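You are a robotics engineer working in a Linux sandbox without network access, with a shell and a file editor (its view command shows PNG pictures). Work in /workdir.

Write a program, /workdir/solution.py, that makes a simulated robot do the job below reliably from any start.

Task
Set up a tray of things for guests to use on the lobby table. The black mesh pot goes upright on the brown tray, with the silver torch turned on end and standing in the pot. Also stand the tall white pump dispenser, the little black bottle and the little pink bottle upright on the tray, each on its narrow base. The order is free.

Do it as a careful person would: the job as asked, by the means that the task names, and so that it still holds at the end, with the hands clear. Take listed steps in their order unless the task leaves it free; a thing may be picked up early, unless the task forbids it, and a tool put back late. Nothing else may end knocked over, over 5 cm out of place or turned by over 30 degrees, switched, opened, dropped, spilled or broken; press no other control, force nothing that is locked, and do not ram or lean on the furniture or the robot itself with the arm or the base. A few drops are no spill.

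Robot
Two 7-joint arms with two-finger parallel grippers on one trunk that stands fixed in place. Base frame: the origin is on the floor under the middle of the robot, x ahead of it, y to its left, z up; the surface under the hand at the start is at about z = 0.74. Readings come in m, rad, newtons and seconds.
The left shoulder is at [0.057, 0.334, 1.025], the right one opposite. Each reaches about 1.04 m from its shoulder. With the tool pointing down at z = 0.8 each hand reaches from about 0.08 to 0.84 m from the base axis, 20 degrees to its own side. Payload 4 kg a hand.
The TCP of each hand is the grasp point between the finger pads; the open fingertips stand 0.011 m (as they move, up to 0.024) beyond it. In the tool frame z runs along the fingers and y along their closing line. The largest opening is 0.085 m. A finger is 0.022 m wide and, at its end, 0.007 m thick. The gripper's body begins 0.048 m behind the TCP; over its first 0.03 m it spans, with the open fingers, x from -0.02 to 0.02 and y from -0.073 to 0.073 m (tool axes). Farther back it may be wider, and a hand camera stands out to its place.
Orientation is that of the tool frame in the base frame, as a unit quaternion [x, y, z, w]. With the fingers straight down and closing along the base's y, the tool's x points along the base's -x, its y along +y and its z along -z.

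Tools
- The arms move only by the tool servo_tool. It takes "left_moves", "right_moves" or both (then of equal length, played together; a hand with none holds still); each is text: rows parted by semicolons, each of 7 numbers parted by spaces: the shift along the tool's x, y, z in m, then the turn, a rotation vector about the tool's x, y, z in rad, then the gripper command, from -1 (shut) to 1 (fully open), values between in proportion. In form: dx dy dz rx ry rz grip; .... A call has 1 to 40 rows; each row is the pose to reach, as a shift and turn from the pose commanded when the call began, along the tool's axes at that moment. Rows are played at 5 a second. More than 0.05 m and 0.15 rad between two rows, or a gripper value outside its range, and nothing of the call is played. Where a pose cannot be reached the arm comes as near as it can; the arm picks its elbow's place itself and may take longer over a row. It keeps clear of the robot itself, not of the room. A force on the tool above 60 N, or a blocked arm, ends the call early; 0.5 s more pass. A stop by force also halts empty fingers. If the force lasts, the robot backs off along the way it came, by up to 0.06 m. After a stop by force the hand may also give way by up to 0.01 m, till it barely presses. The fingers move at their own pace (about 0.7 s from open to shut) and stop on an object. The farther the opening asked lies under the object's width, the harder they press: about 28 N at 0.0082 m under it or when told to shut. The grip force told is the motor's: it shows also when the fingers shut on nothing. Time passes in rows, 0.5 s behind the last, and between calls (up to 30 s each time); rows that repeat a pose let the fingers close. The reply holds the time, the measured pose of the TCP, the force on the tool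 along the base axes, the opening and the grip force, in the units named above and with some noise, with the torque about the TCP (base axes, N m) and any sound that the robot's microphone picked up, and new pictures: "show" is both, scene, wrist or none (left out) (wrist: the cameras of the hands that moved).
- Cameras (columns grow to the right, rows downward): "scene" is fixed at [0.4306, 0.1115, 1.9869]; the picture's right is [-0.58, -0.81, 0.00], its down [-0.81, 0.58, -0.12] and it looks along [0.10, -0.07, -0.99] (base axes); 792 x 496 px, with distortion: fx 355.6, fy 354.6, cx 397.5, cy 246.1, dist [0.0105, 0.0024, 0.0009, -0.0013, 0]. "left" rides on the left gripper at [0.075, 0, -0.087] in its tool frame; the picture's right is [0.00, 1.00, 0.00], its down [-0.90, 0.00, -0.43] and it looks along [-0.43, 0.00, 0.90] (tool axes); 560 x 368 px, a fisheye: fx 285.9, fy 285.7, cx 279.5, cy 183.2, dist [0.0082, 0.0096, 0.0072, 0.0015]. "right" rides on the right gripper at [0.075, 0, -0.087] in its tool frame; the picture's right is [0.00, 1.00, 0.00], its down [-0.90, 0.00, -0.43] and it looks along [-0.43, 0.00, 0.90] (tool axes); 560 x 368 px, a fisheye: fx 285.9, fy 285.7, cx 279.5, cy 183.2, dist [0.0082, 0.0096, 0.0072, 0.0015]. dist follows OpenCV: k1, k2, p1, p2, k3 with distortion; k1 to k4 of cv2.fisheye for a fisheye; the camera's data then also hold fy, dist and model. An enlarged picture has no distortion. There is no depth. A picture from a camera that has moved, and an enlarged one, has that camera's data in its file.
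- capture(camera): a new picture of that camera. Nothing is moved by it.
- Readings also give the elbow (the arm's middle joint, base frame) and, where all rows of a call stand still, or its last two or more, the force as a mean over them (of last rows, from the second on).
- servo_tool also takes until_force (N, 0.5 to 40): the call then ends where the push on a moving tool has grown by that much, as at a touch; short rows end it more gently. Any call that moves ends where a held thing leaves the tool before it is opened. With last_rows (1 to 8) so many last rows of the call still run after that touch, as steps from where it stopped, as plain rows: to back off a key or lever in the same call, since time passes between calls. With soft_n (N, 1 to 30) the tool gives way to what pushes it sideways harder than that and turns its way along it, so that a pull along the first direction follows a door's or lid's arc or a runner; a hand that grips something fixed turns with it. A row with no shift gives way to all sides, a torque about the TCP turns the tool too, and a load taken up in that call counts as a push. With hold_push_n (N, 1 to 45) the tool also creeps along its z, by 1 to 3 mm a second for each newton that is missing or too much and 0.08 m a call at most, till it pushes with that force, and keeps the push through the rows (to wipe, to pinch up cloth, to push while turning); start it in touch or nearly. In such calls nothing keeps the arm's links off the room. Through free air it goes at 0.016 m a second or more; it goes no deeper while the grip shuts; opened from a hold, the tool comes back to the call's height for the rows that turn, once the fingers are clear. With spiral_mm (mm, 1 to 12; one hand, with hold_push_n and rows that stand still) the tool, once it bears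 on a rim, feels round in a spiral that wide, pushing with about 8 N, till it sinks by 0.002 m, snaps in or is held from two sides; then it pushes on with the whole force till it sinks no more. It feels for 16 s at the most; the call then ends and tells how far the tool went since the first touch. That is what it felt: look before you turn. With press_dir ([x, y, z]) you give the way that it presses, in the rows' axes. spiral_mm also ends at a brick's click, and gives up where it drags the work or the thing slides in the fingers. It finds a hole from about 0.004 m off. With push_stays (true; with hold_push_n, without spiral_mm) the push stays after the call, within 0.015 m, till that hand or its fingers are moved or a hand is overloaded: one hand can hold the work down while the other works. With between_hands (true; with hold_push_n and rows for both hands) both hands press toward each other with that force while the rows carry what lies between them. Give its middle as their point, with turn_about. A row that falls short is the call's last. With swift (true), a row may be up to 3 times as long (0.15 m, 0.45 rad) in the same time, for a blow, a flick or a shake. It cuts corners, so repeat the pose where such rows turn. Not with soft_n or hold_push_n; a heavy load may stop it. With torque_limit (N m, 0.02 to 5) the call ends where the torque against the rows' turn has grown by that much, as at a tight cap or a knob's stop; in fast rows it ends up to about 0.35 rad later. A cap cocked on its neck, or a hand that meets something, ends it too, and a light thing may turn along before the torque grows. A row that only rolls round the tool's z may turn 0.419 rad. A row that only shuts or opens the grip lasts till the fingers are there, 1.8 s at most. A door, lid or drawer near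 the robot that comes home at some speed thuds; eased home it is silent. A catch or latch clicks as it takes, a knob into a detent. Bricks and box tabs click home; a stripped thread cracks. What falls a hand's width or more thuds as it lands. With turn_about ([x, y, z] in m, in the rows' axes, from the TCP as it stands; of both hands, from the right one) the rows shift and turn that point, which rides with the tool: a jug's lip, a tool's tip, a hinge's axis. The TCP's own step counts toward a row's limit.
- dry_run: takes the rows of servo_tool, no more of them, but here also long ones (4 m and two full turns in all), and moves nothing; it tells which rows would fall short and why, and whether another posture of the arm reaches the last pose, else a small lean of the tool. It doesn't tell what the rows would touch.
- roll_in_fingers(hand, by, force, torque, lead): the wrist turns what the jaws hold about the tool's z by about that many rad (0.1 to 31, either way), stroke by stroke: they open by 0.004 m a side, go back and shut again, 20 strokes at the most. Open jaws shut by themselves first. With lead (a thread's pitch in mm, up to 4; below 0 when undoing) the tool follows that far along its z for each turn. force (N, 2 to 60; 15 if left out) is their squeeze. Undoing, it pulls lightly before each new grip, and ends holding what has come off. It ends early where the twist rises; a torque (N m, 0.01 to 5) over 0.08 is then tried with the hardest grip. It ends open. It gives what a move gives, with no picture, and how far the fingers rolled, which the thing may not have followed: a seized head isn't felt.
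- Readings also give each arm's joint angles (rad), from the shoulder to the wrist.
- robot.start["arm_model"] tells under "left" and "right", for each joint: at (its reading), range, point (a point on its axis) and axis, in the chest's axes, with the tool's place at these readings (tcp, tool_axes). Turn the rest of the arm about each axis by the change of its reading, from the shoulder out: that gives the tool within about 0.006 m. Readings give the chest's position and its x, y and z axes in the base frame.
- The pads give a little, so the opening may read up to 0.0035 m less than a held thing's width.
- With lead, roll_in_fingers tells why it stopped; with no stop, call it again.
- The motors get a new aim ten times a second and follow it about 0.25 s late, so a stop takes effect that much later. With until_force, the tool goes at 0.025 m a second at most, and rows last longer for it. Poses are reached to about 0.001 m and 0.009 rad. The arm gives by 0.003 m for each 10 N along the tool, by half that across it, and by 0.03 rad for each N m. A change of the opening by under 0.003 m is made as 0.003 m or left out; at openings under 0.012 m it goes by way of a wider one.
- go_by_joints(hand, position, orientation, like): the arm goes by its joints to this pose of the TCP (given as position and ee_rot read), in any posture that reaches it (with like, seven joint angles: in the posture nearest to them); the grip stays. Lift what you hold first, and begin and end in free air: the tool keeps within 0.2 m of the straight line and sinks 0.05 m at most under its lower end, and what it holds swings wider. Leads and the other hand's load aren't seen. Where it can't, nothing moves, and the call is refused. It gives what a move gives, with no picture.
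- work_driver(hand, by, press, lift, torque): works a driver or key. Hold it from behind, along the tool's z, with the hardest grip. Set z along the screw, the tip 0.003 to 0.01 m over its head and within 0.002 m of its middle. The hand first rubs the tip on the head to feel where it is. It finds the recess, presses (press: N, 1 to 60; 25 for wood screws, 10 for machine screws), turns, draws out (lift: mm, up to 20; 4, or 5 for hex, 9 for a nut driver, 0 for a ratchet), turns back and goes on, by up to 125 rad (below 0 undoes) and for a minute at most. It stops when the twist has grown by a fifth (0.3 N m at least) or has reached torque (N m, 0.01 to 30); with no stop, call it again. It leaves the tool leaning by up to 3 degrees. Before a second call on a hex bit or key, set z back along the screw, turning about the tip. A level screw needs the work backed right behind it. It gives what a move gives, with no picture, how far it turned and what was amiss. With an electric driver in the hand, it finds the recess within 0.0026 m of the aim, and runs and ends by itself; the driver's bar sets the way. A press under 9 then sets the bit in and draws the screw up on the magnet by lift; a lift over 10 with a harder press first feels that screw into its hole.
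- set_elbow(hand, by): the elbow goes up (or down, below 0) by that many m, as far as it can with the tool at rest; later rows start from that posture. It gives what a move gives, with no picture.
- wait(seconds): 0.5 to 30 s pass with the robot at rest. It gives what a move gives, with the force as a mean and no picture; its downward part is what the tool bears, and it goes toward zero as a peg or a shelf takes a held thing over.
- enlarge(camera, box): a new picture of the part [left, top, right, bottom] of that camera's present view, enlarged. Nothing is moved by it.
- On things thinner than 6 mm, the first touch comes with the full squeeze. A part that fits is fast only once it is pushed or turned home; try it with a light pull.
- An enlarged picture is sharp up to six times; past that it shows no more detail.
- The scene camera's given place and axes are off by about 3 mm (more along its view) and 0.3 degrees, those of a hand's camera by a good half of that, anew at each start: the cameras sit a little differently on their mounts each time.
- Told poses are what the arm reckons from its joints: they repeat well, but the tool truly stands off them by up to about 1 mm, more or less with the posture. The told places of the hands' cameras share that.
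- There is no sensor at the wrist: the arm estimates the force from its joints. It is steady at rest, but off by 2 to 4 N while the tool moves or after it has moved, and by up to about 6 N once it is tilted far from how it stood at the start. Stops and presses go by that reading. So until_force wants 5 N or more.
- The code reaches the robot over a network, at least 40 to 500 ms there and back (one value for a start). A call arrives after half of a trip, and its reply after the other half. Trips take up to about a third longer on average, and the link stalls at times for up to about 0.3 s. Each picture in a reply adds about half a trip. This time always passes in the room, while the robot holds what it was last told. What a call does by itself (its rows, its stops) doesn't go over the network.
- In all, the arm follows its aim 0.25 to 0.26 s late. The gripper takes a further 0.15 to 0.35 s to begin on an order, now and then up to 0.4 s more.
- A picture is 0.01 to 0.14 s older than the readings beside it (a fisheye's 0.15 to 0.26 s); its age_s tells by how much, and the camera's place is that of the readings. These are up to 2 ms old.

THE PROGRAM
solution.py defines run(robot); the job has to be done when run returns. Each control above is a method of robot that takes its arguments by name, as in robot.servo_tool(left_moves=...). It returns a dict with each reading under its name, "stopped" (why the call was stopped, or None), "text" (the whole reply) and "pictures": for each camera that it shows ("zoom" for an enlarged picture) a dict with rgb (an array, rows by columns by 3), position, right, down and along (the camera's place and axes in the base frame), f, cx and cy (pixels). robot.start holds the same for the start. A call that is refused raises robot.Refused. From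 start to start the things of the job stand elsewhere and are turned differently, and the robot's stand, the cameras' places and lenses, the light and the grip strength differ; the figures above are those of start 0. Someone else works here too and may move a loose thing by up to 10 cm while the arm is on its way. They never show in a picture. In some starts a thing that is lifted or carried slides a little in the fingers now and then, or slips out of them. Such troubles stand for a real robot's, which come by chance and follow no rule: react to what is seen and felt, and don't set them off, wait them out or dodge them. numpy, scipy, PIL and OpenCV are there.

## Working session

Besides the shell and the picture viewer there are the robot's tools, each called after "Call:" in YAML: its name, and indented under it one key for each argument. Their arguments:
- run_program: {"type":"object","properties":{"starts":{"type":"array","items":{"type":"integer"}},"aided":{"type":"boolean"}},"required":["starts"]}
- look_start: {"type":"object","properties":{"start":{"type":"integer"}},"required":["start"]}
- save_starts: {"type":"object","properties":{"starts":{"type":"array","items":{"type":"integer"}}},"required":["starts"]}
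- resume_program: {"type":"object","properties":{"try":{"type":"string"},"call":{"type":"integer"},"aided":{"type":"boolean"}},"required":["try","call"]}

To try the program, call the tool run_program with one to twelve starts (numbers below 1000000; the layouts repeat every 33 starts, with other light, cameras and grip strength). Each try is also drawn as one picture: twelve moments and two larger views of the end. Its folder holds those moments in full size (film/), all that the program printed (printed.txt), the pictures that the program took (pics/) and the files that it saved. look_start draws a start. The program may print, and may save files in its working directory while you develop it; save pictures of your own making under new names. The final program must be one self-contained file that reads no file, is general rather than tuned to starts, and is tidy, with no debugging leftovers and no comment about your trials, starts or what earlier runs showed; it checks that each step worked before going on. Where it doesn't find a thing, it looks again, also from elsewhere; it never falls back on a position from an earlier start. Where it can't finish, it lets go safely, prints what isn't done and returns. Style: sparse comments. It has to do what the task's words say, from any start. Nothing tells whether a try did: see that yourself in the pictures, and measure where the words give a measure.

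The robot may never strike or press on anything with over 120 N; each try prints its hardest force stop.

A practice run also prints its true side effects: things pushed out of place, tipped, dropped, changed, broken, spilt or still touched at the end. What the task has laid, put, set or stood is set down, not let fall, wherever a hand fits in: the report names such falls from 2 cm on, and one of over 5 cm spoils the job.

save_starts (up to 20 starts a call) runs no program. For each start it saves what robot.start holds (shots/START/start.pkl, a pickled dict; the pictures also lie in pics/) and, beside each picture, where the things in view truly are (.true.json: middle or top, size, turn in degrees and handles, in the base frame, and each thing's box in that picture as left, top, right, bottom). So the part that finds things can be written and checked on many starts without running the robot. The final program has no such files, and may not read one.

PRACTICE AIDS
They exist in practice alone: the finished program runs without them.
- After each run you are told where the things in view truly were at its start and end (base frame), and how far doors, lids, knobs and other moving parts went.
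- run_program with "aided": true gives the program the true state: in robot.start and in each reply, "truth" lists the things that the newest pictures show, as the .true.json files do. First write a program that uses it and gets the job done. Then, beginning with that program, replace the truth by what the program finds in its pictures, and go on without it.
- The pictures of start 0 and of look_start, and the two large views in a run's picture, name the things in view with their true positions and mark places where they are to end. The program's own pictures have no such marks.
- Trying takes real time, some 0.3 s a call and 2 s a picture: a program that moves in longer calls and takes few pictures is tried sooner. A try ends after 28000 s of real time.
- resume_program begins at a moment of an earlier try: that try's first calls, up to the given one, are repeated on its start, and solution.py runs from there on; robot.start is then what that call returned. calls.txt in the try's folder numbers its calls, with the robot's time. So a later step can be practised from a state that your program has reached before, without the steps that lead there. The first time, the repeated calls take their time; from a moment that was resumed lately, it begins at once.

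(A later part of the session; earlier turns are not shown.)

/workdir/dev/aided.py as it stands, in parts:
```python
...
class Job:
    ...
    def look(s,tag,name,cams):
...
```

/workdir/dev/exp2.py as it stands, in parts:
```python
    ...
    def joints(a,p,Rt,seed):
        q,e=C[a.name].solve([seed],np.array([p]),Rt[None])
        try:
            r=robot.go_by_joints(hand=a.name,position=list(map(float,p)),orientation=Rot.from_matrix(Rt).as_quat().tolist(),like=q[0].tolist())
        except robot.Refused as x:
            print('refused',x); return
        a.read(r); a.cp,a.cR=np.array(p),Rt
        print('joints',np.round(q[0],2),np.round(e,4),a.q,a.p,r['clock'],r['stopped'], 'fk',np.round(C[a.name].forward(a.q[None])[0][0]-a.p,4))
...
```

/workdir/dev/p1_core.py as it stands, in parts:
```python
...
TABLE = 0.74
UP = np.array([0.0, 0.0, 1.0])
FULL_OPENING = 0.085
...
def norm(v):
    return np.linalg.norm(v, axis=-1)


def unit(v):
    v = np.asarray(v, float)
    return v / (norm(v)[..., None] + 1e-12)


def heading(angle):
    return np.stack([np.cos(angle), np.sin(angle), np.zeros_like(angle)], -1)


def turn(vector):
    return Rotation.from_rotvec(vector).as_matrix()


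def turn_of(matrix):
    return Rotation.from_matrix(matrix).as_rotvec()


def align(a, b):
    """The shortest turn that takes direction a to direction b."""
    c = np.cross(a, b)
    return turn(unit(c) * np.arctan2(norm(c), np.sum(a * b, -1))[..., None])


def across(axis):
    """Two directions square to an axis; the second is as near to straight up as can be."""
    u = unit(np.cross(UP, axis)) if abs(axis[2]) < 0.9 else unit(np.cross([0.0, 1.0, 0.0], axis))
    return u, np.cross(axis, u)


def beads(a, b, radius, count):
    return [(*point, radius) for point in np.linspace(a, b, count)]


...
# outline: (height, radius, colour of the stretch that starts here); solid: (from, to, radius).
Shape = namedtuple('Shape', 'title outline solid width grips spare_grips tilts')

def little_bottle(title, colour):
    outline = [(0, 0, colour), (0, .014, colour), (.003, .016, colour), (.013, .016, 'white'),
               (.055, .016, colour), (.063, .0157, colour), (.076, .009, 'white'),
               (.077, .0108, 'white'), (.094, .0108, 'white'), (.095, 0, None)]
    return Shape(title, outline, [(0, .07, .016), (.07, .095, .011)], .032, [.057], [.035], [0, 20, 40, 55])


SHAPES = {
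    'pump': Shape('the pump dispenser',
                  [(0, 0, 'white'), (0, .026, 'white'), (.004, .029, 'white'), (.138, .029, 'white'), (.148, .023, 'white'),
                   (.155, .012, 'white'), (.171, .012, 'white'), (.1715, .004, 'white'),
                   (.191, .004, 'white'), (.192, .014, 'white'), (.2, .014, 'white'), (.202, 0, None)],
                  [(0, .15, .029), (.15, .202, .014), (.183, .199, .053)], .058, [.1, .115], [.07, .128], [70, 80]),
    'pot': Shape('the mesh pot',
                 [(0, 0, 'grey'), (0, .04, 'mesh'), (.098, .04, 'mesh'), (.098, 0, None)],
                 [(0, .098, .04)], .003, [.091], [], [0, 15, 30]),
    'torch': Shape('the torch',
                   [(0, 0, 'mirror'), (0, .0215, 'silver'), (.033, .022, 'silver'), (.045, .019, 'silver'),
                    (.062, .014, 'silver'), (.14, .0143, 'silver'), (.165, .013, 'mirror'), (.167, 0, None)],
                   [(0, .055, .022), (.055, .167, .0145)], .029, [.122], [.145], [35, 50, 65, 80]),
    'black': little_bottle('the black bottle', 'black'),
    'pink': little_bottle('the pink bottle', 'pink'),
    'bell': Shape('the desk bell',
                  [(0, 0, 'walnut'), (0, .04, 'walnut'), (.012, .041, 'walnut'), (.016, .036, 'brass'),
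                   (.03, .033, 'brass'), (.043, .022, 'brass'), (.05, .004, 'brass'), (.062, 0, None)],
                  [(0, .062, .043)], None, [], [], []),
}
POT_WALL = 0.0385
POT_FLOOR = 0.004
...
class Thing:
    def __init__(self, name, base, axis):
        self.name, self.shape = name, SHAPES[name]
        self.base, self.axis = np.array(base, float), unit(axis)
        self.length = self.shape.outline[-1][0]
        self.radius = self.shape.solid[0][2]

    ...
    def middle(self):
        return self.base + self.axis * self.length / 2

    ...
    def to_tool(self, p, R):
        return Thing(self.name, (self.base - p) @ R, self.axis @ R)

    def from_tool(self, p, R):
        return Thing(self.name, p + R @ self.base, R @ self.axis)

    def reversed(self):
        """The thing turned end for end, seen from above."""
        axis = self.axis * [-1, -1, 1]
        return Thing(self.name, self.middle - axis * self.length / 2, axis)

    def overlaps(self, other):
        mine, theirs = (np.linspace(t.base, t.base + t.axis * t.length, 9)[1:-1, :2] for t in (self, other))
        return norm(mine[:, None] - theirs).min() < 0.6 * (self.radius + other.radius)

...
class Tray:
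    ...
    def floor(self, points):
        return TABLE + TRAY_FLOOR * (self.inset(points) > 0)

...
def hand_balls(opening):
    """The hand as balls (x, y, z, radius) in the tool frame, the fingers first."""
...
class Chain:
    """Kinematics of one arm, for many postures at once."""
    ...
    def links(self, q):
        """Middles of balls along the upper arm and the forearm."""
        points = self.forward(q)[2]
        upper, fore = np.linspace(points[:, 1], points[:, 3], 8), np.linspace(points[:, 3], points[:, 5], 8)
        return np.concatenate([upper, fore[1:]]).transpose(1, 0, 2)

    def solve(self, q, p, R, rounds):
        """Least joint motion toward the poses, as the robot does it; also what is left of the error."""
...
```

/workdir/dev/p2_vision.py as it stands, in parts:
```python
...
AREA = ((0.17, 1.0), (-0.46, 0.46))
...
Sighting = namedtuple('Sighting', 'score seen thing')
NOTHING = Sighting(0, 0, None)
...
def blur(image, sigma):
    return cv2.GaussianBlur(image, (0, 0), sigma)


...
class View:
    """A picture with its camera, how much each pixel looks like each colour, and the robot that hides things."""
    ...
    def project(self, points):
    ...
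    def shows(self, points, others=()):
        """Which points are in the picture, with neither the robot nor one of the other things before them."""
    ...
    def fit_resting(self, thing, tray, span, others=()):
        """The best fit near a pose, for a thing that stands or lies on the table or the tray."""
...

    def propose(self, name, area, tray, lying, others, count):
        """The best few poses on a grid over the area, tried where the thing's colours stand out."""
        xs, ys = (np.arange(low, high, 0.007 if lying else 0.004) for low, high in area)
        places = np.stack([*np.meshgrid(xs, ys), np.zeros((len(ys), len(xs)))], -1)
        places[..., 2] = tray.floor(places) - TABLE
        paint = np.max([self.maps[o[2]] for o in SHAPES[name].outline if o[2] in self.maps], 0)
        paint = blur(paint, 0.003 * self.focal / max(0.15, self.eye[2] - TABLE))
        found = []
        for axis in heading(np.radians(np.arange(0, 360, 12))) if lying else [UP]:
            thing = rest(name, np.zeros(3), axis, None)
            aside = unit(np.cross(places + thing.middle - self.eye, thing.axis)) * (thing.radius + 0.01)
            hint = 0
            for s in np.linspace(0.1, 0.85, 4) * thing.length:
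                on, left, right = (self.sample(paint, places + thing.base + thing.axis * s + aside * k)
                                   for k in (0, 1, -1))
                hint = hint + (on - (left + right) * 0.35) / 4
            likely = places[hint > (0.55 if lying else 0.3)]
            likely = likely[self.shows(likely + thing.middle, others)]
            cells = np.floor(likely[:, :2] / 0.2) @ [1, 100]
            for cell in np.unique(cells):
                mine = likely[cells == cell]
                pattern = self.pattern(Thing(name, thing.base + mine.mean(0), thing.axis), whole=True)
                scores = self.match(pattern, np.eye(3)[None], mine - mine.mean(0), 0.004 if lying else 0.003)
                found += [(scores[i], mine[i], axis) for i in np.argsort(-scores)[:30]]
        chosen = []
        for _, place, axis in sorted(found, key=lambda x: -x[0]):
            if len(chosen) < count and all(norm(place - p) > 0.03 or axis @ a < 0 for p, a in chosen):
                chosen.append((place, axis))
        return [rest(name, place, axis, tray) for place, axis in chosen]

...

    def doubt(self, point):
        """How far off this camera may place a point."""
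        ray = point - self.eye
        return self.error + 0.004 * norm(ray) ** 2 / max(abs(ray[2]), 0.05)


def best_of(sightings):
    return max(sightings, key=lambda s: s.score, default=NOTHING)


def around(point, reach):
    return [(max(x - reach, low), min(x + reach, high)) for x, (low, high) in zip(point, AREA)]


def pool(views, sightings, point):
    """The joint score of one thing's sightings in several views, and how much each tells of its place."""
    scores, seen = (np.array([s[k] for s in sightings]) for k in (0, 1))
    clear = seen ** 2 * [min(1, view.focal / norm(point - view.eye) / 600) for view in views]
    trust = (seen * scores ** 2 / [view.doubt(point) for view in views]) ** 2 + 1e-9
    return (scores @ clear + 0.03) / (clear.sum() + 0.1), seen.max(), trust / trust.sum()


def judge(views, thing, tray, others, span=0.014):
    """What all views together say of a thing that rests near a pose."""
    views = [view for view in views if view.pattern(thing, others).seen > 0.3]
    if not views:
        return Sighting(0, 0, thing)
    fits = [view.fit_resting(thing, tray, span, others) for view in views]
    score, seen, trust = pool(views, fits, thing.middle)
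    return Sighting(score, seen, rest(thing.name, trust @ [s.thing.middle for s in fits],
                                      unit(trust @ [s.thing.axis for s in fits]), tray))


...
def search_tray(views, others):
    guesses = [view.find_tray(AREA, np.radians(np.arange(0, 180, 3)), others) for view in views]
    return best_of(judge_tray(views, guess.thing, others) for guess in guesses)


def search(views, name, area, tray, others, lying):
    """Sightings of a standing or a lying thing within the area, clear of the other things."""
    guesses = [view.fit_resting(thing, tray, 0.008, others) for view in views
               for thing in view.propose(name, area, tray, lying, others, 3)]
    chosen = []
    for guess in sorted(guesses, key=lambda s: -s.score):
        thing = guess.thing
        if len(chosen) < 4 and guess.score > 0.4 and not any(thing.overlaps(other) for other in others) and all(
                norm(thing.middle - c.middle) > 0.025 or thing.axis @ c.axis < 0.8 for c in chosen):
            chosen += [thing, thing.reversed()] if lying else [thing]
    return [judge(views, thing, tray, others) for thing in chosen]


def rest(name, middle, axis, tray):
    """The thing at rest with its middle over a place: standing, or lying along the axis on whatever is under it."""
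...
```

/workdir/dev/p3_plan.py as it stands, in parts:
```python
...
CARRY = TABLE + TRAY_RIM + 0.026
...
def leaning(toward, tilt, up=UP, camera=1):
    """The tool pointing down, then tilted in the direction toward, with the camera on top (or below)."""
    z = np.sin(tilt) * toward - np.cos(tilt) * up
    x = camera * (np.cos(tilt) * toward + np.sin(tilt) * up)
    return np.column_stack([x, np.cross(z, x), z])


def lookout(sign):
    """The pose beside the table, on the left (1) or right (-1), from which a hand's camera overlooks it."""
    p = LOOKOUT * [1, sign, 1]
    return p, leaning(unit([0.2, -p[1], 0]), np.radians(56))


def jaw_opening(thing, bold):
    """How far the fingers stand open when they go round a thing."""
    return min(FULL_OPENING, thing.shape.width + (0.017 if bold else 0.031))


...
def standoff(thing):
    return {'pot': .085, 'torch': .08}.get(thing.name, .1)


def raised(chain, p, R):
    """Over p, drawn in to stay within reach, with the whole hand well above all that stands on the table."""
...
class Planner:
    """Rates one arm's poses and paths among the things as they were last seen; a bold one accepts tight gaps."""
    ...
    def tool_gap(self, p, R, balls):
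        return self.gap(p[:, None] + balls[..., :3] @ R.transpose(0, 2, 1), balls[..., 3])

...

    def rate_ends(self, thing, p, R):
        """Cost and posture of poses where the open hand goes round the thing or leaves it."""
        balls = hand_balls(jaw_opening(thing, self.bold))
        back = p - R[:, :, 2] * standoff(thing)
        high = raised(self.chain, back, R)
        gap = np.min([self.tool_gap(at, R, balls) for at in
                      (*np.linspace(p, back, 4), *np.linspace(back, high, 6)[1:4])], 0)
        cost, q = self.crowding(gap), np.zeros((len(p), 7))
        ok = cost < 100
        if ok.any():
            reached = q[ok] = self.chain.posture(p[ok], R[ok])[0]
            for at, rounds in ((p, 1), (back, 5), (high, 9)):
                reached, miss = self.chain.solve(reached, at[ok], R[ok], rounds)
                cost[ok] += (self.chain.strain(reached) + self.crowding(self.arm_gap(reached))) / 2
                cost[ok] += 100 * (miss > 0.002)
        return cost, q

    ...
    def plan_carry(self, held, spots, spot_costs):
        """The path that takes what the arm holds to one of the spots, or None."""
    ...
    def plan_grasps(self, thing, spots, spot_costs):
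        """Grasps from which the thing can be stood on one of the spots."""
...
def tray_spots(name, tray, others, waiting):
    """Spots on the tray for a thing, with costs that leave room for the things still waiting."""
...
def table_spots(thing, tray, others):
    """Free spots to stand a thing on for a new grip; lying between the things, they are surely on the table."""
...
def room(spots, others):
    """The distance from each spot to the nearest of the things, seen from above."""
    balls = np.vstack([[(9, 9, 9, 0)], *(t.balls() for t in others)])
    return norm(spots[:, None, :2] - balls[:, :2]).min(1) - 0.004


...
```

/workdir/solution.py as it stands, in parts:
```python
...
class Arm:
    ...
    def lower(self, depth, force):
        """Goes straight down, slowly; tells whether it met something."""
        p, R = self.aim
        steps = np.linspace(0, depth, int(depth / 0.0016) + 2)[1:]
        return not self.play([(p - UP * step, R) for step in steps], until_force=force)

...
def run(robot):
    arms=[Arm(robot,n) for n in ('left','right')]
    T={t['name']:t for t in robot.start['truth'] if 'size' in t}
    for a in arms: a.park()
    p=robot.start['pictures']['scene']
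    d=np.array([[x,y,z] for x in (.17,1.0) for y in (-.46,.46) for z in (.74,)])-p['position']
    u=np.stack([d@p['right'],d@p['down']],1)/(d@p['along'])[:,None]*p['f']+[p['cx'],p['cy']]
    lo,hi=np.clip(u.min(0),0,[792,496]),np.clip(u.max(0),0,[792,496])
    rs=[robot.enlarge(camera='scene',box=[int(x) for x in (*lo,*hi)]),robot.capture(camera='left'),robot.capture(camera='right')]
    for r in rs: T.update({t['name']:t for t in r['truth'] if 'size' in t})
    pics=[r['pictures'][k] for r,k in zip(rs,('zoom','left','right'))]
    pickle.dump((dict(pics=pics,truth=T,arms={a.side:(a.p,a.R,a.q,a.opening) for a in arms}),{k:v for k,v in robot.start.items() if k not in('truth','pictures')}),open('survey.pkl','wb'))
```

```bash
cd /workdir && cat > dev/p4_arm.py <<'EOF'


# ---------------------------------------------------------------- moving

class Arm:
    def __init__(self, robot, side):
        self.robot, self.side, self.sign = robot, side, 1 if side == 'left' else -1
        self.chain = Chain(robot.start, side)
        self.grip, self.stopped = 1.0, None
        self.read(robot.start)
        self.aim = self.p, self.R

    def read(self, reply):
        self.p = np.array(reply[f'{self.side}_position'])
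        self.R = Rotation.from_quat(reply[f'{self.side}_ee_rot']).as_matrix()
        self.q = np.array(reply[f'{self.side}_joint angles'])
        self.opening = reply[f'{self.side}_opening']

    def at(self, p, R, slack):
        return norm(self.p - p) < slack and norm(turn_of(self.R.T @ R)) < 10 * slack

    def play(self, poses, **options):
        """Plays the poses as rows; tells whether the last one was reached."""
        for first in range(0, len(poses), 40):
            part, (p0, R0) = poses[first:first + 40], self.aim
            rows = '; '.join(' '.join(f'{x:.5f}' for x in (*(p - p0) @ R0, *turn_of(R0.T @ R), self.grip))
                             for p, R in part)
            reply = self.robot.servo_tool(**{f'{self.side}_moves': rows}, **options)
            self.read(reply)
            self.stopped = reply['stopped']
            if self.stopped or not self.at(*part[-1], 0.015):
                self.aim = self.p, self.R
                return False
            self.aim = part[-1]
        return True

    def follow(self, waypoints, stride=0.04, **options):
        """Goes through the poses on straight lines, easing in and out of each."""
        poses, (p0, R0) = [], self.aim
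        for p1, R1 in waypoints:
            vector = turn_of(R0.T @ R1)
            count = int(np.pi / 2 * max(norm(p1 - p0) / stride, norm(vector) / 0.13)) + 1
            for t in (1 - np.cos(np.arange(1, count + 1) * np.pi / count)) / 2:
                poses.append((p0 + (p1 - p0) * t, R0 @ turn(vector * t)))
            p0, R0 = p1, R1
        return self.play(poses + poses[-1:], **options)

    def touch_down(self, height):
        """Goes down until it meets something, expected with the TCP at that height; tells whether it did."""
        for force in (6, 9):
            p, R = self.aim
            quick = np.arange(p[2] - 0.004, height + 0.012, -0.004)
            slow = np.arange(min([p[2], *quick]) - 0.0016, height - 0.02, -0.0016)
            if self.play([(np.append(p[:2], z), R) for z in (*quick, *slow)], until_force=force):
                return False
            if self.p[2] < height + 0.008:
                break
        return True

    def set_opening(self, width):
        self.grip = 2 * width / FULL_OPENING - 1
        self.play([self.aim] * 5)

    def go(self, p, R, posture=None):
        """Travels through free air by the joints."""
        self.rise()
        if posture is None:
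            posture = self.chain.posture(p[None], R[None])[0][0]
        try:
            self.read(self.robot.go_by_joints(hand=self.side, position=p.tolist(), like=posture.tolist(),
                                              orientation=Rotation.from_matrix(R).as_quat().tolist()))
        except self.robot.Refused:
            return False
        arrived = self.at(p, R, 0.01)
        self.aim = (p, R) if arrived else (self.p, self.R)
        return arrived

    def rise(self):
        p, R = self.aim
        high = raised(self.chain, p, R)
        if high[2] > p[2] + 0.005:
            self.follow([((p + high) / 2 * UP + p * (1 - UP), R), (high, R)])

    def park(self):
        pose = lookout(self.sign)
        if not self.at(*pose, 0.01) and not self.go(*pose):
            self.follow([pose])

    def body(self):
        """The arm and hand as balls in the base frame."""
        hand = hand_balls(self.opening)
        hand[:, :3] = self.p + hand[:, :3] @ self.R.T
        column = beads(self.chain.points[1] - UP * 0.27, self.chain.points[1], 0.05, 6)
        return np.vstack([hand, np.column_stack([self.chain.links(self.q[None])[0], Chain.LINK_RADII]), column])
EOF
cat > dev/p5_job.py <<'EOF'


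# ---------------------------------------------------------------- keeping track

class Scene:
    """Where the tray and the things are, as far as the cameras have shown."""

    def __init__(self, robot, arms):
        self.robot, self.arms = robot, arms
        self.tray, self.things, self.held = None, {}, None
        camera = View(robot.start['pictures']['scene'], np.zeros((0, 4)), 0)
        corners = np.array(camera.project(np.array(list(product(*AREA, [TABLE])))))
        size = camera.rgb.shape[1::-1]
        self.box = [int(x) for x in (*np.clip(corners.min(1), 0, size), *np.clip(corners.max(1), 0, size))]

    def others(self, name=None):
        return [thing for thing in self.things.values() if thing.name != name]

    def view(self, camera):
        body = np.vstack([arm.body() for arm in self.arms])
        if camera == 'scene':
            return View(self.robot.enlarge(camera='scene', box=self.box)['pictures']['zoom'], body, 0.004)
        return View(self.robot.capture(camera=camera)['pictures'][camera], body, 0.002)

    def views(self):
        return [self.view(camera) for camera in ('scene', 'left', 'right')]

    def update(self, views, held=None):
        """Checks everything against the views, and searches for what is not where it was."""
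        load = [held] if held else []
        sighting = judge_tray(views, self.tray, self.others() + load) if self.tray else NOTHING
        if sighting.score < 0.55:
            sighting = best_of([sighting, search_tray(views, self.others() + load)])
        if sighting.score > 0.45:
            self.tray = sighting.thing
        if self.tray is None:
            return
        doubtful = {name: NOTHING for name in SHAPES if name not in self.things and not (held and name == held.name)}
        for name, known in list(self.things.items()):
            guesses = [known, known.reversed()] if known.lying else [known]
            sighting = best_of(judge(views, guess, self.tray, self.others(name) + load) for guess in guesses)
            if sighting.seen > 0.35 and sighting.score < known.shape.bar + 0.06:
                doubtful[name] = sighting
            elif sighting.seen > 0.35:
                self.note(sighting.thing)
        for name in sorted(doubtful, key=list(SHAPES).index):
            others = [t for t in self.others(name) if t.name not in doubtful] + load
            sighting = best_of([doubtful.pop(name), self.find(views, name, others)])
            if sighting.score > SHAPES[name].bar:
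                self.note(sighting.thing)
            else:
                self.things.pop(name, None)

    def find(self, views, name, others):
        sightings = search(views, name, self.tray, others, lying=name == 'torch')
        if name != 'bell' and best_of(sightings).score < SHAPES[name].bar + 0.12:
            sightings += search(views, name, self.tray, others, lying=name != 'torch')
            if name == 'torch' and 'pot' in self.things and self.things['pot'].upright:
                sightings.append(judge(views, Thing(name, self.things['pot'].base, UP), self.tray, others, 0.03))
        return best_of(sightings)

    def note(self, thing):
        """Takes a new sighting, unless it only blurs a better one."""
        known = self.things.get(thing.name)
        if known is None or thing.doubt < 1.3 * known.doubt or thing.distance(known) > 0.012:
            self.things[thing.name] = thing

    def survey(self):
        """Looks with both arms out of the way and, while anything is missing, from over the table too."""
        for arm in self.arms:
            arm.park()
        views = self.views()
        self.update(views)
        for (x, tilt), arm in product([(0.58, 0.6), (0.4, 0.1)], self.arms):
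            if self.tray and len(self.things) == len(SHAPES):
                break
            if arm.go(np.array([x, arm.sign * 0.17, 1.13]), leaning(heading(0.0), tilt)):
                views.append(self.view(arm.side))
                self.update(views)
            arm.park()

    def in_place(self, name):
        thing = self.things.get(name)
        if thing is None or thing.lying:
            return False
        if name == 'torch':
            return self.in_place('pot') and norm((thing.base - self.things['pot'].base)[:2]) < POT_WALL
        return self.tray.inset(thing.base) > thing.radius + 0.004

    def waiting(self):
        return [name for name in ORDER if not self.in_place(name)]

    def spots(self, thing, staging):
        """Where the thing may be stood, with the cost of each spot."""
        if staging:
            return table_spots(thing, self.tray, self.others(thing.name))
        if thing.name != 'torch':
            return tray_spots(thing.name, self.tray, self.others(thing.name), self.waiting())
        if not self.in_place('pot'):
            raise Setback('the pot is not on the tray')
        return self.things['pot'].base[None] + UP * POT_FLOOR, np.zeros(1)


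# ---------------------------------------------------------------- the job

ORDER = ['pot', 'torch', 'pump', 'black', 'pink']
TRIES_EACH = 6


class Setback(Exception):
    """A step did not work; the job goes on after a new look."""


class Transfer:
    """Takes one thing and stands it in its place or, if staging, on the table for a better grip."""

    def __init__(self, scene, name, grasp, staging):
        self.scene, self.name, self.grasp, self.staging = scene, name, grasp, staging
        self.arm, self.thing = grasp.arm, scene.things[name]
        self.held = self.thing.to_tool(grasp.p, grasp.R)
        self.trail = []

    def planner(self, bold):
        return Planner(self.arm, self.scene.tray, self.scene.others(self.name), bold)

    def load(self):
        return self.held.from_tool(*self.arm.aim)

    def run(self):
        self.take()
        del self.scene.things[self.name]
        self.trail = [self.arm.aim]
        try:
            self.set_down(self.carry())
        except (Setback, self.scene.robot.Refused):
            self.put_back()
            raise
        finally:
            self.let_go()

    def aim_anew(self):
        """Looks again, and fits the grasp to where the thing is now seen."""
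        self.scene.update(self.scene.views())
        seen = self.scene.things.get(self.name)
        if seen is None or seen.distance(self.thing) > 0.03:
            raise Setback('it is no longer where it was')
        R = align(self.thing.axis, seen.axis) @ self.grasp.R
        p = seen.base - R @ self.held.base
        if self.planner(True).rate_ends(seen, p[None], R[None], jaw_opening(seen, self.grasp.bold))[0][0] > 50:
            raise Setback('the way to it is not free')
        return p, R

    def take(self):
        arm, p, R = self.arm, self.grasp.p, self.grasp.R
        reach, posture = standoff(self.thing), self.grasp.posture[None]
        high = raised(arm.chain, p - R[:, 2] * reach, R)
        for at in (p - R[:, 2] * reach, high):
            posture = arm.chain.solve(posture, at[None], R[None], 8)[0]
        if not arm.go(high, R, posture[0]):
            raise Setback('the arm cannot get over it')
        arm.set_opening(jaw_opening(self.thing, self.grasp.bold))
        p, R = self.aim_anew()
        if not arm.follow([(p - R[:, 2] * reach, R)]):
            raise Setback('the arm was held up')
        p, R = self.aim_anew()
        try:
            if not arm.follow([(p - R[:, 2] * reach, R), (p, R)], 0.02):
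                raise Setback('the arm was held up')
            sighting = self.scene.view(arm.side).fit_resting(self.load(), self.scene.tray, 0.014)
            if sighting.score < 0.2 or norm(sighting.thing.middle - self.load().middle) > 0.013:
                raise Setback('it is not between the fingers')
            arm.set_opening(0)
            if not self.gripped():
                raise Setback('the fingers did not close on it')
        except Setback:
            self.let_go()
            raise

    def gripped(self):
        return self.arm.opening > 0.0025 and abs(self.arm.opening - self.held.shape.width) < 0.005

    def carry(self):
        """Brings the thing over its spot; gives the tool's height for standing it there."""
        view = self.scene.view(self.arm.side)
        region = view.region(self.load())
        for attempt in range(3):
            spots = self.scene.spots(self.load(), self.staging)
            path = (self.planner(False).plan_carry(self.held, *spots) or self.planner(True).plan_carry(self.held, *spots)
                    or attempt == 0 and [self.arm.aim, *self.grasp.way[1:]])
            if not path:
                break
            for pose in self.legs(path):
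                arrived = self.arm.follow([pose], 0.03)
                self.trail.append(self.arm.aim)
                if not self.gripped():
                    raise Setback('it slipped out of the grip')
                before, view = view, self.scene.view(self.arm.side)
                if not view.same_as(before, region):
                    raise Setback('it slid in the fingers')
                if not arrived:
                    raise Setback('the arm was held up')
            self.scene.update(self.scene.views(), self.load())
            if self.spot_is_good(*path[-1]):
                return path[-1][0][2]
        raise Setback('there is no way to its place')

    def legs(self, path):
        """Stops along the path, close together near the tray's rim, which a thing that has slid would catch."""
        yield path[1]
        for (p0, R0), (p1, R1) in zip(path[1:3], path[2:4]):
            vector, done = turn_of(R0.T @ R1), 0
            travel = norm(p1 + R1 @ self.held.base - p0 - R0 @ self.held.base) + 1e-6
            while done < 1:
                load = self.load()
                free = max(abs(self.scene.tray.inset(load.base)) - load.radius + 0.012, 3 * (load.lowest - CARRY))
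                parts = max(travel / np.clip(free, 0.03, 0.12), norm(vector) / 0.45)
                done = 1 if (1 - done) * parts < 1.1 else done + 1 / parts
                yield p0 + (p1 - p0) * done, R0 @ turn(vector * done)

    def spot_is_good(self, p, R):
        scene, placed = self.scene, self.held.from_tool(p, R)
        others, inset = scene.others(), scene.tray.inset(placed.base)
        if self.name == 'torch' and not self.staging:
            return norm((scene.spots(placed, False)[0][0] - placed.base)[:2]) < 0.004
        return ((-inset if self.staging else inset) > placed.radius + 0.016
                and room(placed.base[None], others)[0] > placed.radius + 0.006)

    def set_down(self, height):
        touched = self.arm.touch_down(height)
        if not self.gripped():
            raise Setback('it slipped out of the grip')
        if not touched or self.name == 'torch' and self.arm.p[2] > height + 0.04:
            raise Setback('it did not come down where it should')
        self.scene.things[self.name] = rest(self.name, self.load().middle, UP, self.scene.tray)

    def put_back(self):
        """Sets down what is still in the fingers, at the last place on its way that is level and free."""
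        arm, way = self.arm, []
        if arm.opening < 0.0025:
            return
        for pose in [arm.aim] + self.trail[:0:-1]:
            if not way or norm(pose[0] - way[-1][0]) > 0.003:
                way.append(pose)
            load = self.held.from_tool(*pose)
            if (self.thing.upright and load.lowest < CARRY + 0.01
                    and abs(self.scene.tray.inset(load.base)) > load.radius + 0.02):
                break
        if len(way) > 1:
            arm.follow([(p + UP * 0.03, R) for p, R in way], 0.025)
        load = self.load()
        arm.touch_down(arm.aim[0][2] - load.lowest + self.scene.tray.floor(load.middle))

    def let_go(self):
        """Opens the fingers and draws the hand off, straight back if that way is free."""
        arm, opening = self.arm, jaw_opening(self.thing, self.grasp.bold)
        arm.set_opening(opening)
        p, R = arm.aim
        ends = [p + unit(UP * lift - R[:, 2]) * standoff(self.thing) for lift in (0, 0.5, 1.5)]
        gaps = [self.planner(True).tool_gap(np.linspace(p, end, 5)[1:], R[None], hand_balls(opening)).min()
                for end in ends]
        arm.follow([(ends[np.argmax(np.minimum(gaps, 0.002))], R)], 0.025)
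        arm.rise()


def plan_transfer(scene, names):
    """The first transfer that can be made: directly if possible, else with tighter gaps, else by way of the table."""
    for staging, name, bold in product((False, True), names, (False, True)):
        thing = scene.things.get(name)
        if thing is None or name == 'torch' and not scene.in_place('pot'):
            continue
        spots = scene.spots(thing, staging)
        grasps = [grasp for arm in scene.arms
                  for grasp in Planner(arm, scene.tray, scene.others(name), bold).plan_grasps(thing, *spots)]
        if grasps:
            return Transfer(scene, name, min(grasps, key=lambda grasp: grasp.cost), staging)
    return None


def run(robot):
    scene = Scene(robot, [Arm(robot, side) for side in ('left', 'right')])
    tries = dict.fromkeys(ORDER, 0)
    scene.survey()
    while scene.tray and scene.waiting():
        transfer = plan_transfer(scene, sorted((n for n in scene.waiting() if tries[n] < TRIES_EACH),
                                               key=lambda n: tries[n] // 3))
        if transfer is None:
            break
        tries[transfer.name] += 1
        try:
            transfer.run()
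        except (Setback, robot.Refused) as trouble:
            print(f'Setback with {SHAPES[transfer.name].title}: {trouble}.')
        scene.survey()
    undone = [SHAPES[name].title for name in (scene.waiting() if scene.tray else ORDER)]
    print(f'Not in place: {", ".join(undone)}.' if undone else 'The tray is set.')
EOF
python3 - <<'EOF'
s=open('/workdir/dev/p1_core.py').read()
s=s.replace("'title outline solid width grips spare_grips tilts')","'title outline solid bar width grips spare_grips tilts')")
s=s.replace(".032, [.057], [.035],",".5, .032, [.057], [.035],").replace(".058, [.1, .115],",".5, .058, [.1, .115],").replace(".003, [.091], [],",".45, .005, [.091], [],").replace(".029, [.122],",".5, .029, [.122],").replace("None, [], [], []),",".45, None, [], [], []),")
s=s.replace('''    def __init__(self, name, base, axis):
        self.name, self.shape = name, SHAPES[name]''','''    def __init__(self, name, base, axis, doubt=0.003):
        self.name, self.shape, self.doubt = name, SHAPES[name], doubt''')
s=s.replace('''    def overlaps(self''','''    def distance(self, other):
        """The farther apart of the two pairs of ends."""
        return max(norm(self.base - other.base), norm(2 * (self.middle - other.middle) - (self.base - other.base)))

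    def overlaps(self''')
open('/workdir/dev/p1_core.py','w').write(s)
s=open('/workdir/dev/p3_plan.py').read()
s=s.replace('''    def rate_ends(self, thing, p, R):''','''    def rate_ends(self, thing, p, R, opening=None):''').replace("balls = hand_balls(jaw_opening(thing, self.bold))","balls = hand_balls(opening or jaw_opening(thing, self.bold))")
open('/workdir/dev/p3_plan.py','w').write(s)
s=open('/workdir/dev/p2_vision.py').read()
s=s.replace('''    return Sighting(score, seen, rest(thing.name, trust @ [s.thing.middle for s in fits],
                                      unit(trust @ [s.thing.axis for s in fits]), tray))
''','''    thing = rest(thing.name, trust @ [s.thing.middle for s in fits], unit(trust @ [s.thing.axis for s in fits]), tray)
    thing.doubt = norm(trust * [view.doubt(thing.middle) for view in views])
    return Sighting(score, seen, thing)
''')
s=s.replace("def search(views, name, area, tray, others, lying):\n    \"\"\"Sightings of a standing or a lying thing within the area, clear of the other things.\"\"\"","def search(views, name, tray, others, lying):\n    \"\"\"Sightings of a standing or a lying thing, clear of the other things.\"\"\"")
s=s.replace("view.propose(name, area, tray, lying, others, 3)","view.propose(name, tray, lying, others, 3)").replace("def propose(self, name, area, tray","def propose(self, name, tray").replace("for low, high in area)\n        places","for low, high in AREA)\n        places").replace("on a grid over the area,","on a grid over the table,")
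a=s.index("def around("); b=s.index("def pool("); s=s[:a]+s[b:]
s=s.replace('''    def doubt(self, point):''','''    def region(self, thing):
        """Rows and columns of the pixels that show a thing held close to the camera."""
        heights = np.arange(0.001, thing.length, 0.0015)
        radii = np.interp(heights, *np.array([o[:2] for o in thing.shape.outline]).T)
        ring = heading(np.linspace(0, 2 * np.pi, 90))[:, :2] @ across(thing.axis)
        points = (thing.base + np.outer(heights, thing.axis)[:, None] + radii[:, None, None] * ring).reshape(-1, 3)
        columns, rows = self.project(points[self.shows(points)])
        mask = np.zeros(self.rgb.shape[:2], np.uint8)
        mask[rows.astype(int), columns.astype(int)] = 1
        mask = cv2.erode(cv2.morphologyEx(mask, cv2.MORPH_CLOSE, np.ones((11, 11))), np.ones((7, 7)))
        return np.nonzero(mask[:int(0.91 * len(mask))])

    def same_as(self, earlier, region):
        """Whether the level edges within the region are still there, give or take a few rows."""
        def edges(view):
            light = np.log(blur(view.rgb.mean(2), 1.2) + 20)
            gx, gy = cv2.Sobel(light, -1, 1, 0) / 8, cv2.Sobel(light, -1, 0, 1) / 8
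            return gy / np.sqrt(gx * gx + gy * gy + 0.012 ** 2)

        then, now = unit(edges(earlier)[region]), edges(self)
        return max(then @ unit(np.roll(now, shift, 0)[region]) for shift in range(-10, 11)) > 0.28

    def doubt(self, point):''')
open('/workdir/dev/p2_vision.py','w').write(s)
s=open('/workdir/dev/p5_job.py').read()
s=s.replace("self.tray, self.things, self.held = None, {}, None","self.tray, self.things = None, {}")
open('/workdir/dev/p5_job.py','w').write(s)
s=open('/workdir/dev/p1_core.py').read()
a=s.index("    'pot': Shape("); b=s.index("    'torch': Shape("); c=s.index("    'black': little"); d=s.index("    'bell': Shape(")
s=s[:a]+s[c:d]+s[b:c]+s[a:b]+s[d:]
open('/workdir/dev/p1_core.py','w').write(s)
EOF
cat > dev/logwrap.py <<'EOF'


# ---- dev logging
import pickle, time, traceback
NAMES={'pen pot':'pot','torch':'torch','hand gel pump bottle':'pump','shoe spray bottle':'black','lotion bottle':'pink','desk bell':'bell'}
np.set_printoptions(precision=3,suppress=True,linewidth=200)
class _L: txt=None; pk=None; T={}; n=0; scene=None; tr=None; clock=0; call=0
def say(*a): print(f'[{_L.call} {_L.clock:.0f}s]',*a,file=_L.txt,flush=True)
class _Robot:
    def __init__(s,r): s.r=r; s.start=r.start; s.Refused=r.Refused; s.take(r.start)
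    def take(s,rep):
        _L.clock=rep.get('clock',0)
        for t in rep.get('truth') or []:
            if 'size' in t: _L.T[t['name']]=t
    def __getattr__(s,k):
        def f(**kw):
            _L.call+=1
            try: rep=getattr(s.r,k)(**kw)
            except s.Refused as e: say('REFUSED',k,e); raise
            s.take(rep)
            if rep.get('stopped'): say('  stop:',rep['stopped'][:110])
            if 'heard' in rep.get('text','').lower() or 'sound' in rep.get('text','').lower(): say('  sound:',[l for l in rep['text'].split('\n') if 'sound' in l.lower() or 'heard' in l.lower()])
            return rep
        return f
def _true(n): return next((t for k,t in _L.T.items() if NAMES.get(k)==n),None)
def _err(t):
    x=_true(t.name)
    return f"e{norm(t.middle[:2]-x['centre'][:2])*1000:.0f}" if x else ''
def _wrap(cls,name,after=None,before=None):
    old=getattr(cls,name)
    def f(s,*a,**k):
        if before: before(s,*a,**k)
        r=old(s,*a,**k)
        if after: after(s,r,*a,**k)
        return r
    setattr(cls,name,f)
def _view(s,v,cam):
    _L.n+=1; v.number=_L.n; tr=_L.tr
    pickle.dump(dict(n=_L.n,call=_L.call,cam=cam,pic=v.picture,balls=v.robot_balls,error=v.error,truth=dict(_L.T),
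        things={k:(t.base,t.axis,t.doubt) for k,t in s.things.items()},tray=s.tray and (s.tray.centre,s.tray.yaw),
        load=tr and (tr.name,tr.load().base,tr.load().axis),arms={a.side:(a.p,a.R,a.q,a.opening) for a in s.arms}),_L.pk); _L.pk.flush()
_wrap(Scene,'view',_view)
_sc={}
_j0=judge; _jt0=judge_tray; _s0=search
def judge(views,thing,*a,**k):
    r=_j0(views,thing,*a,**k); o=_sc.get(thing.name)
    if o is None or r.score>o.score: _sc[thing.name]=r
    return r
def judge_tray(*a):
    r=_jt0(*a); o=_sc.get('tray')
    if o is None or r.score>o.score: _sc['tray']=r
    return r
def search(views,name,*a,**k):
    _sc['?'+name]=None; return _s0(views,name,*a,**k)
def _upd(s,r,views,held=None):
    o=f'  look#{views[-1].number}'
    if s.tray:
        x=_L.T.get('guest room tray'); o+=f" tray {_sc['tray'].score:.2f}"+(f" e{norm(s.tray.centre-x['centre'][:2])*1000:.0f}" if x else '')
    for n in SHAPES:
        if held and n==held.name: continue
        t=s.things.get(n); c=_sc.get(n,NOTHING)
        o+=f" |{n}{'?'*('?'+n in _sc)} {c.score:.2f}"+(f'({c.seen:.1f})' if c.seen<.9 else '')+(' '+_err(t)+'L'*int(t.lying) if t else ' MISSING')
    say(o)
_wrap(Scene,'update',_upd,lambda *a,**k:_sc.clear())
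def _start(s):
    _L.tr=s; g=s.grasp; say(s.name.upper(),s.arm.side,f'cost {g.cost:.1f} tilt {np.degrees(np.arccos(-g.R[:,2]@s.thing.axis)):.0f} cam {np.sign(g.R[:,0]@s.thing.axis):.0f}','bold'*g.bold,'staging'*s.staging,s.thing.base,s.thing.axis)
_wrap(Transfer,'run',None,_start)
def _rel():
    tr=_L.tr; x=_true(tr.name)
    return f" rel {((np.array(x['centre'])-tr.arm.p)@tr.arm.R*1000).round()} tilt {x['tilt']} foot {x['foot_top_z'][0]}" if x else ''
def _same(s,r,earlier,region):
    def edges(view):
        light=np.log(blur(view.rgb.mean(2),1.2)+20); gx,gy=cv2.Sobel(light,-1,1,0)/8,cv2.Sobel(light,-1,0,1)/8
        return gy/np.sqrt(gx*gx+gy*gy+.012**2)
    then,now=unit(edges(earlier)[region]),edges(s); c=np.array([then@unit(np.roll(now,k,0)[region]) for k in range(-10,11)])
    say(f'   leg#{s.number} {r} {c.max():.2f}@{c.argmax()-10} op {_L.tr.arm.opening}'+_rel())
_wrap(View,'same_as',_same)
_wrap(Arm,'touch_down',lambda s,r,h: say(f'   touch {r} dz {(s.p[2]-h)*1000:.0f} op {s.opening}'))
_wrap(Transfer,'take',lambda s,r: say(f'   shut op {s.arm.opening}'+_rel()))
_wrap(Transfer,'put_back',None,lambda s: say('   PUT BACK op',s.arm.opening))
_wrap(Setback,'__init__',None,lambda s,m: say('SETBACK',m))
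_run=run
def run(robot):
    _L.txt=open('log.txt','w'); _L.pk=open('views.pkl','wb'); _L.T={}; _L.n=0; _L.call=0; _L.tr=None; t0=time.time()
    pickle.dump({k:v for k,v in robot.start.items() if k!='truth'},_L.pk)
    try: _run(_Robot(robot))
    except Exception: say(traceback.format_exc()); raise
    finally: say(f'real {time.time()-t0:.0f}s cpu {time.process_time():.0f}s', {NAMES.get(k,k[-4:]):(t['tilt'],t['foot_top_z'][0]) for k,t in _L.T.items() if k in NAMES}); _L.txt.close(); _L.pk.close()
EOF
cat > dev/build.sh <<'EOF'
cd /workdir; cat dev/p1_core.py dev/p2_vision.py dev/p3_plan.py dev/p4_arm.py dev/p5_job.py > dev/final.py
if [ "$1" = dev ]; then cat dev/final.py dev/logwrap.py > solution.py; else cp dev/final.py solution.py; fi; python3 -c "import solution" ; wc -l solution.py
EOF
sh dev/build.sh dev; cat dev/o2.txt
```

```text
1345 solution.py
 5 | pot l L0 c0.8 | torch r L1 c2.6 | pump l L0 c2.2 | black r L0 c0.9 | pink l L0 c1.3
15 | pot l L0 c0.8 | torch r L1 c3.7 | pump r L0 c0.9 | black l L0 c1.8 | pink l L0 c1.8
```

```bash
cd /workdir; ls; ls dev runs; cat dev/build.sh; wc -l dev/p*.py dev/logwrap.py; cat dev/o2.txt | tail -20
```

```text
dev
pics
runs
shots
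solution.py
start0
v
dev:
aided.py
an2.py
build.sh
collect.py
core0.py
dbg1.py
dbg2.py
dbg3.py
dbg4.py
dbg5.py
dbg6.py
dbg7.py
dbg8.py
ev1.py
ev2.py
ev3.py
ev4.py
ev5.py
ev6.py
exp1.py
exp2.py
final.py
kin0.py
lo.py
logwrap.py
o1.txt
o2.txt
p1_core.py
p2_old.py
p2_vision.py
p3_old.py
p3_plan.py
p4_arm.py
p5_job.py
prof.py
test_plan.py
test_torch.py
truth.txt
tt.py
vlib.py

runs:
003_start3
004_start3
005_start3
006_start3
007_start3
008_start100
008_start101
008_start103
008_start104
008_start105
008_start106
009_start0
009_start1
009_start10
009_start11
009_start12
009_start2
009_start4
009_start5
009_start6
009_start7
009_start8
009_start9
010_start13
010_start14
010_start15
010_start16
010_start17
010_start18
010_start19
010_start20
010_start21
010_start22
010_start23
010_start24
cd /workdir; cat dev/p1_core.py dev/p2_vision.py dev/p3_plan.py dev/p4_arm.py dev/p5_job.py > dev/final.py
if [ "$1" = dev ]; then cat dev/final.py dev/logwrap.py > solution.py; else cp dev/final.py solution.py; fi; python3 -c "import solution" ; wc -l solution.py
  250 dev/p1_core.py
  293 dev/p2_old.py
  366 dev/p2_vision.py
  238 dev/p3_old.py
  252 dev/p3_plan.py
   94 dev/p4_arm.py
  295 dev/p5_job.py
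   21 dev/prof.py
   88 dev/logwrap.py
 1897 total
 5 | pot l L0 c0.8 | torch r L1 c2.6 | pump l L0 c2.2 | black r L0 c0.9 | pink l L0 c1.3
15 | pot l L0 c0.8 | torch r L1 c3.7 | pump r L0 c0.9 | black l L0 c1.8 | pink l L0 c1.8
```

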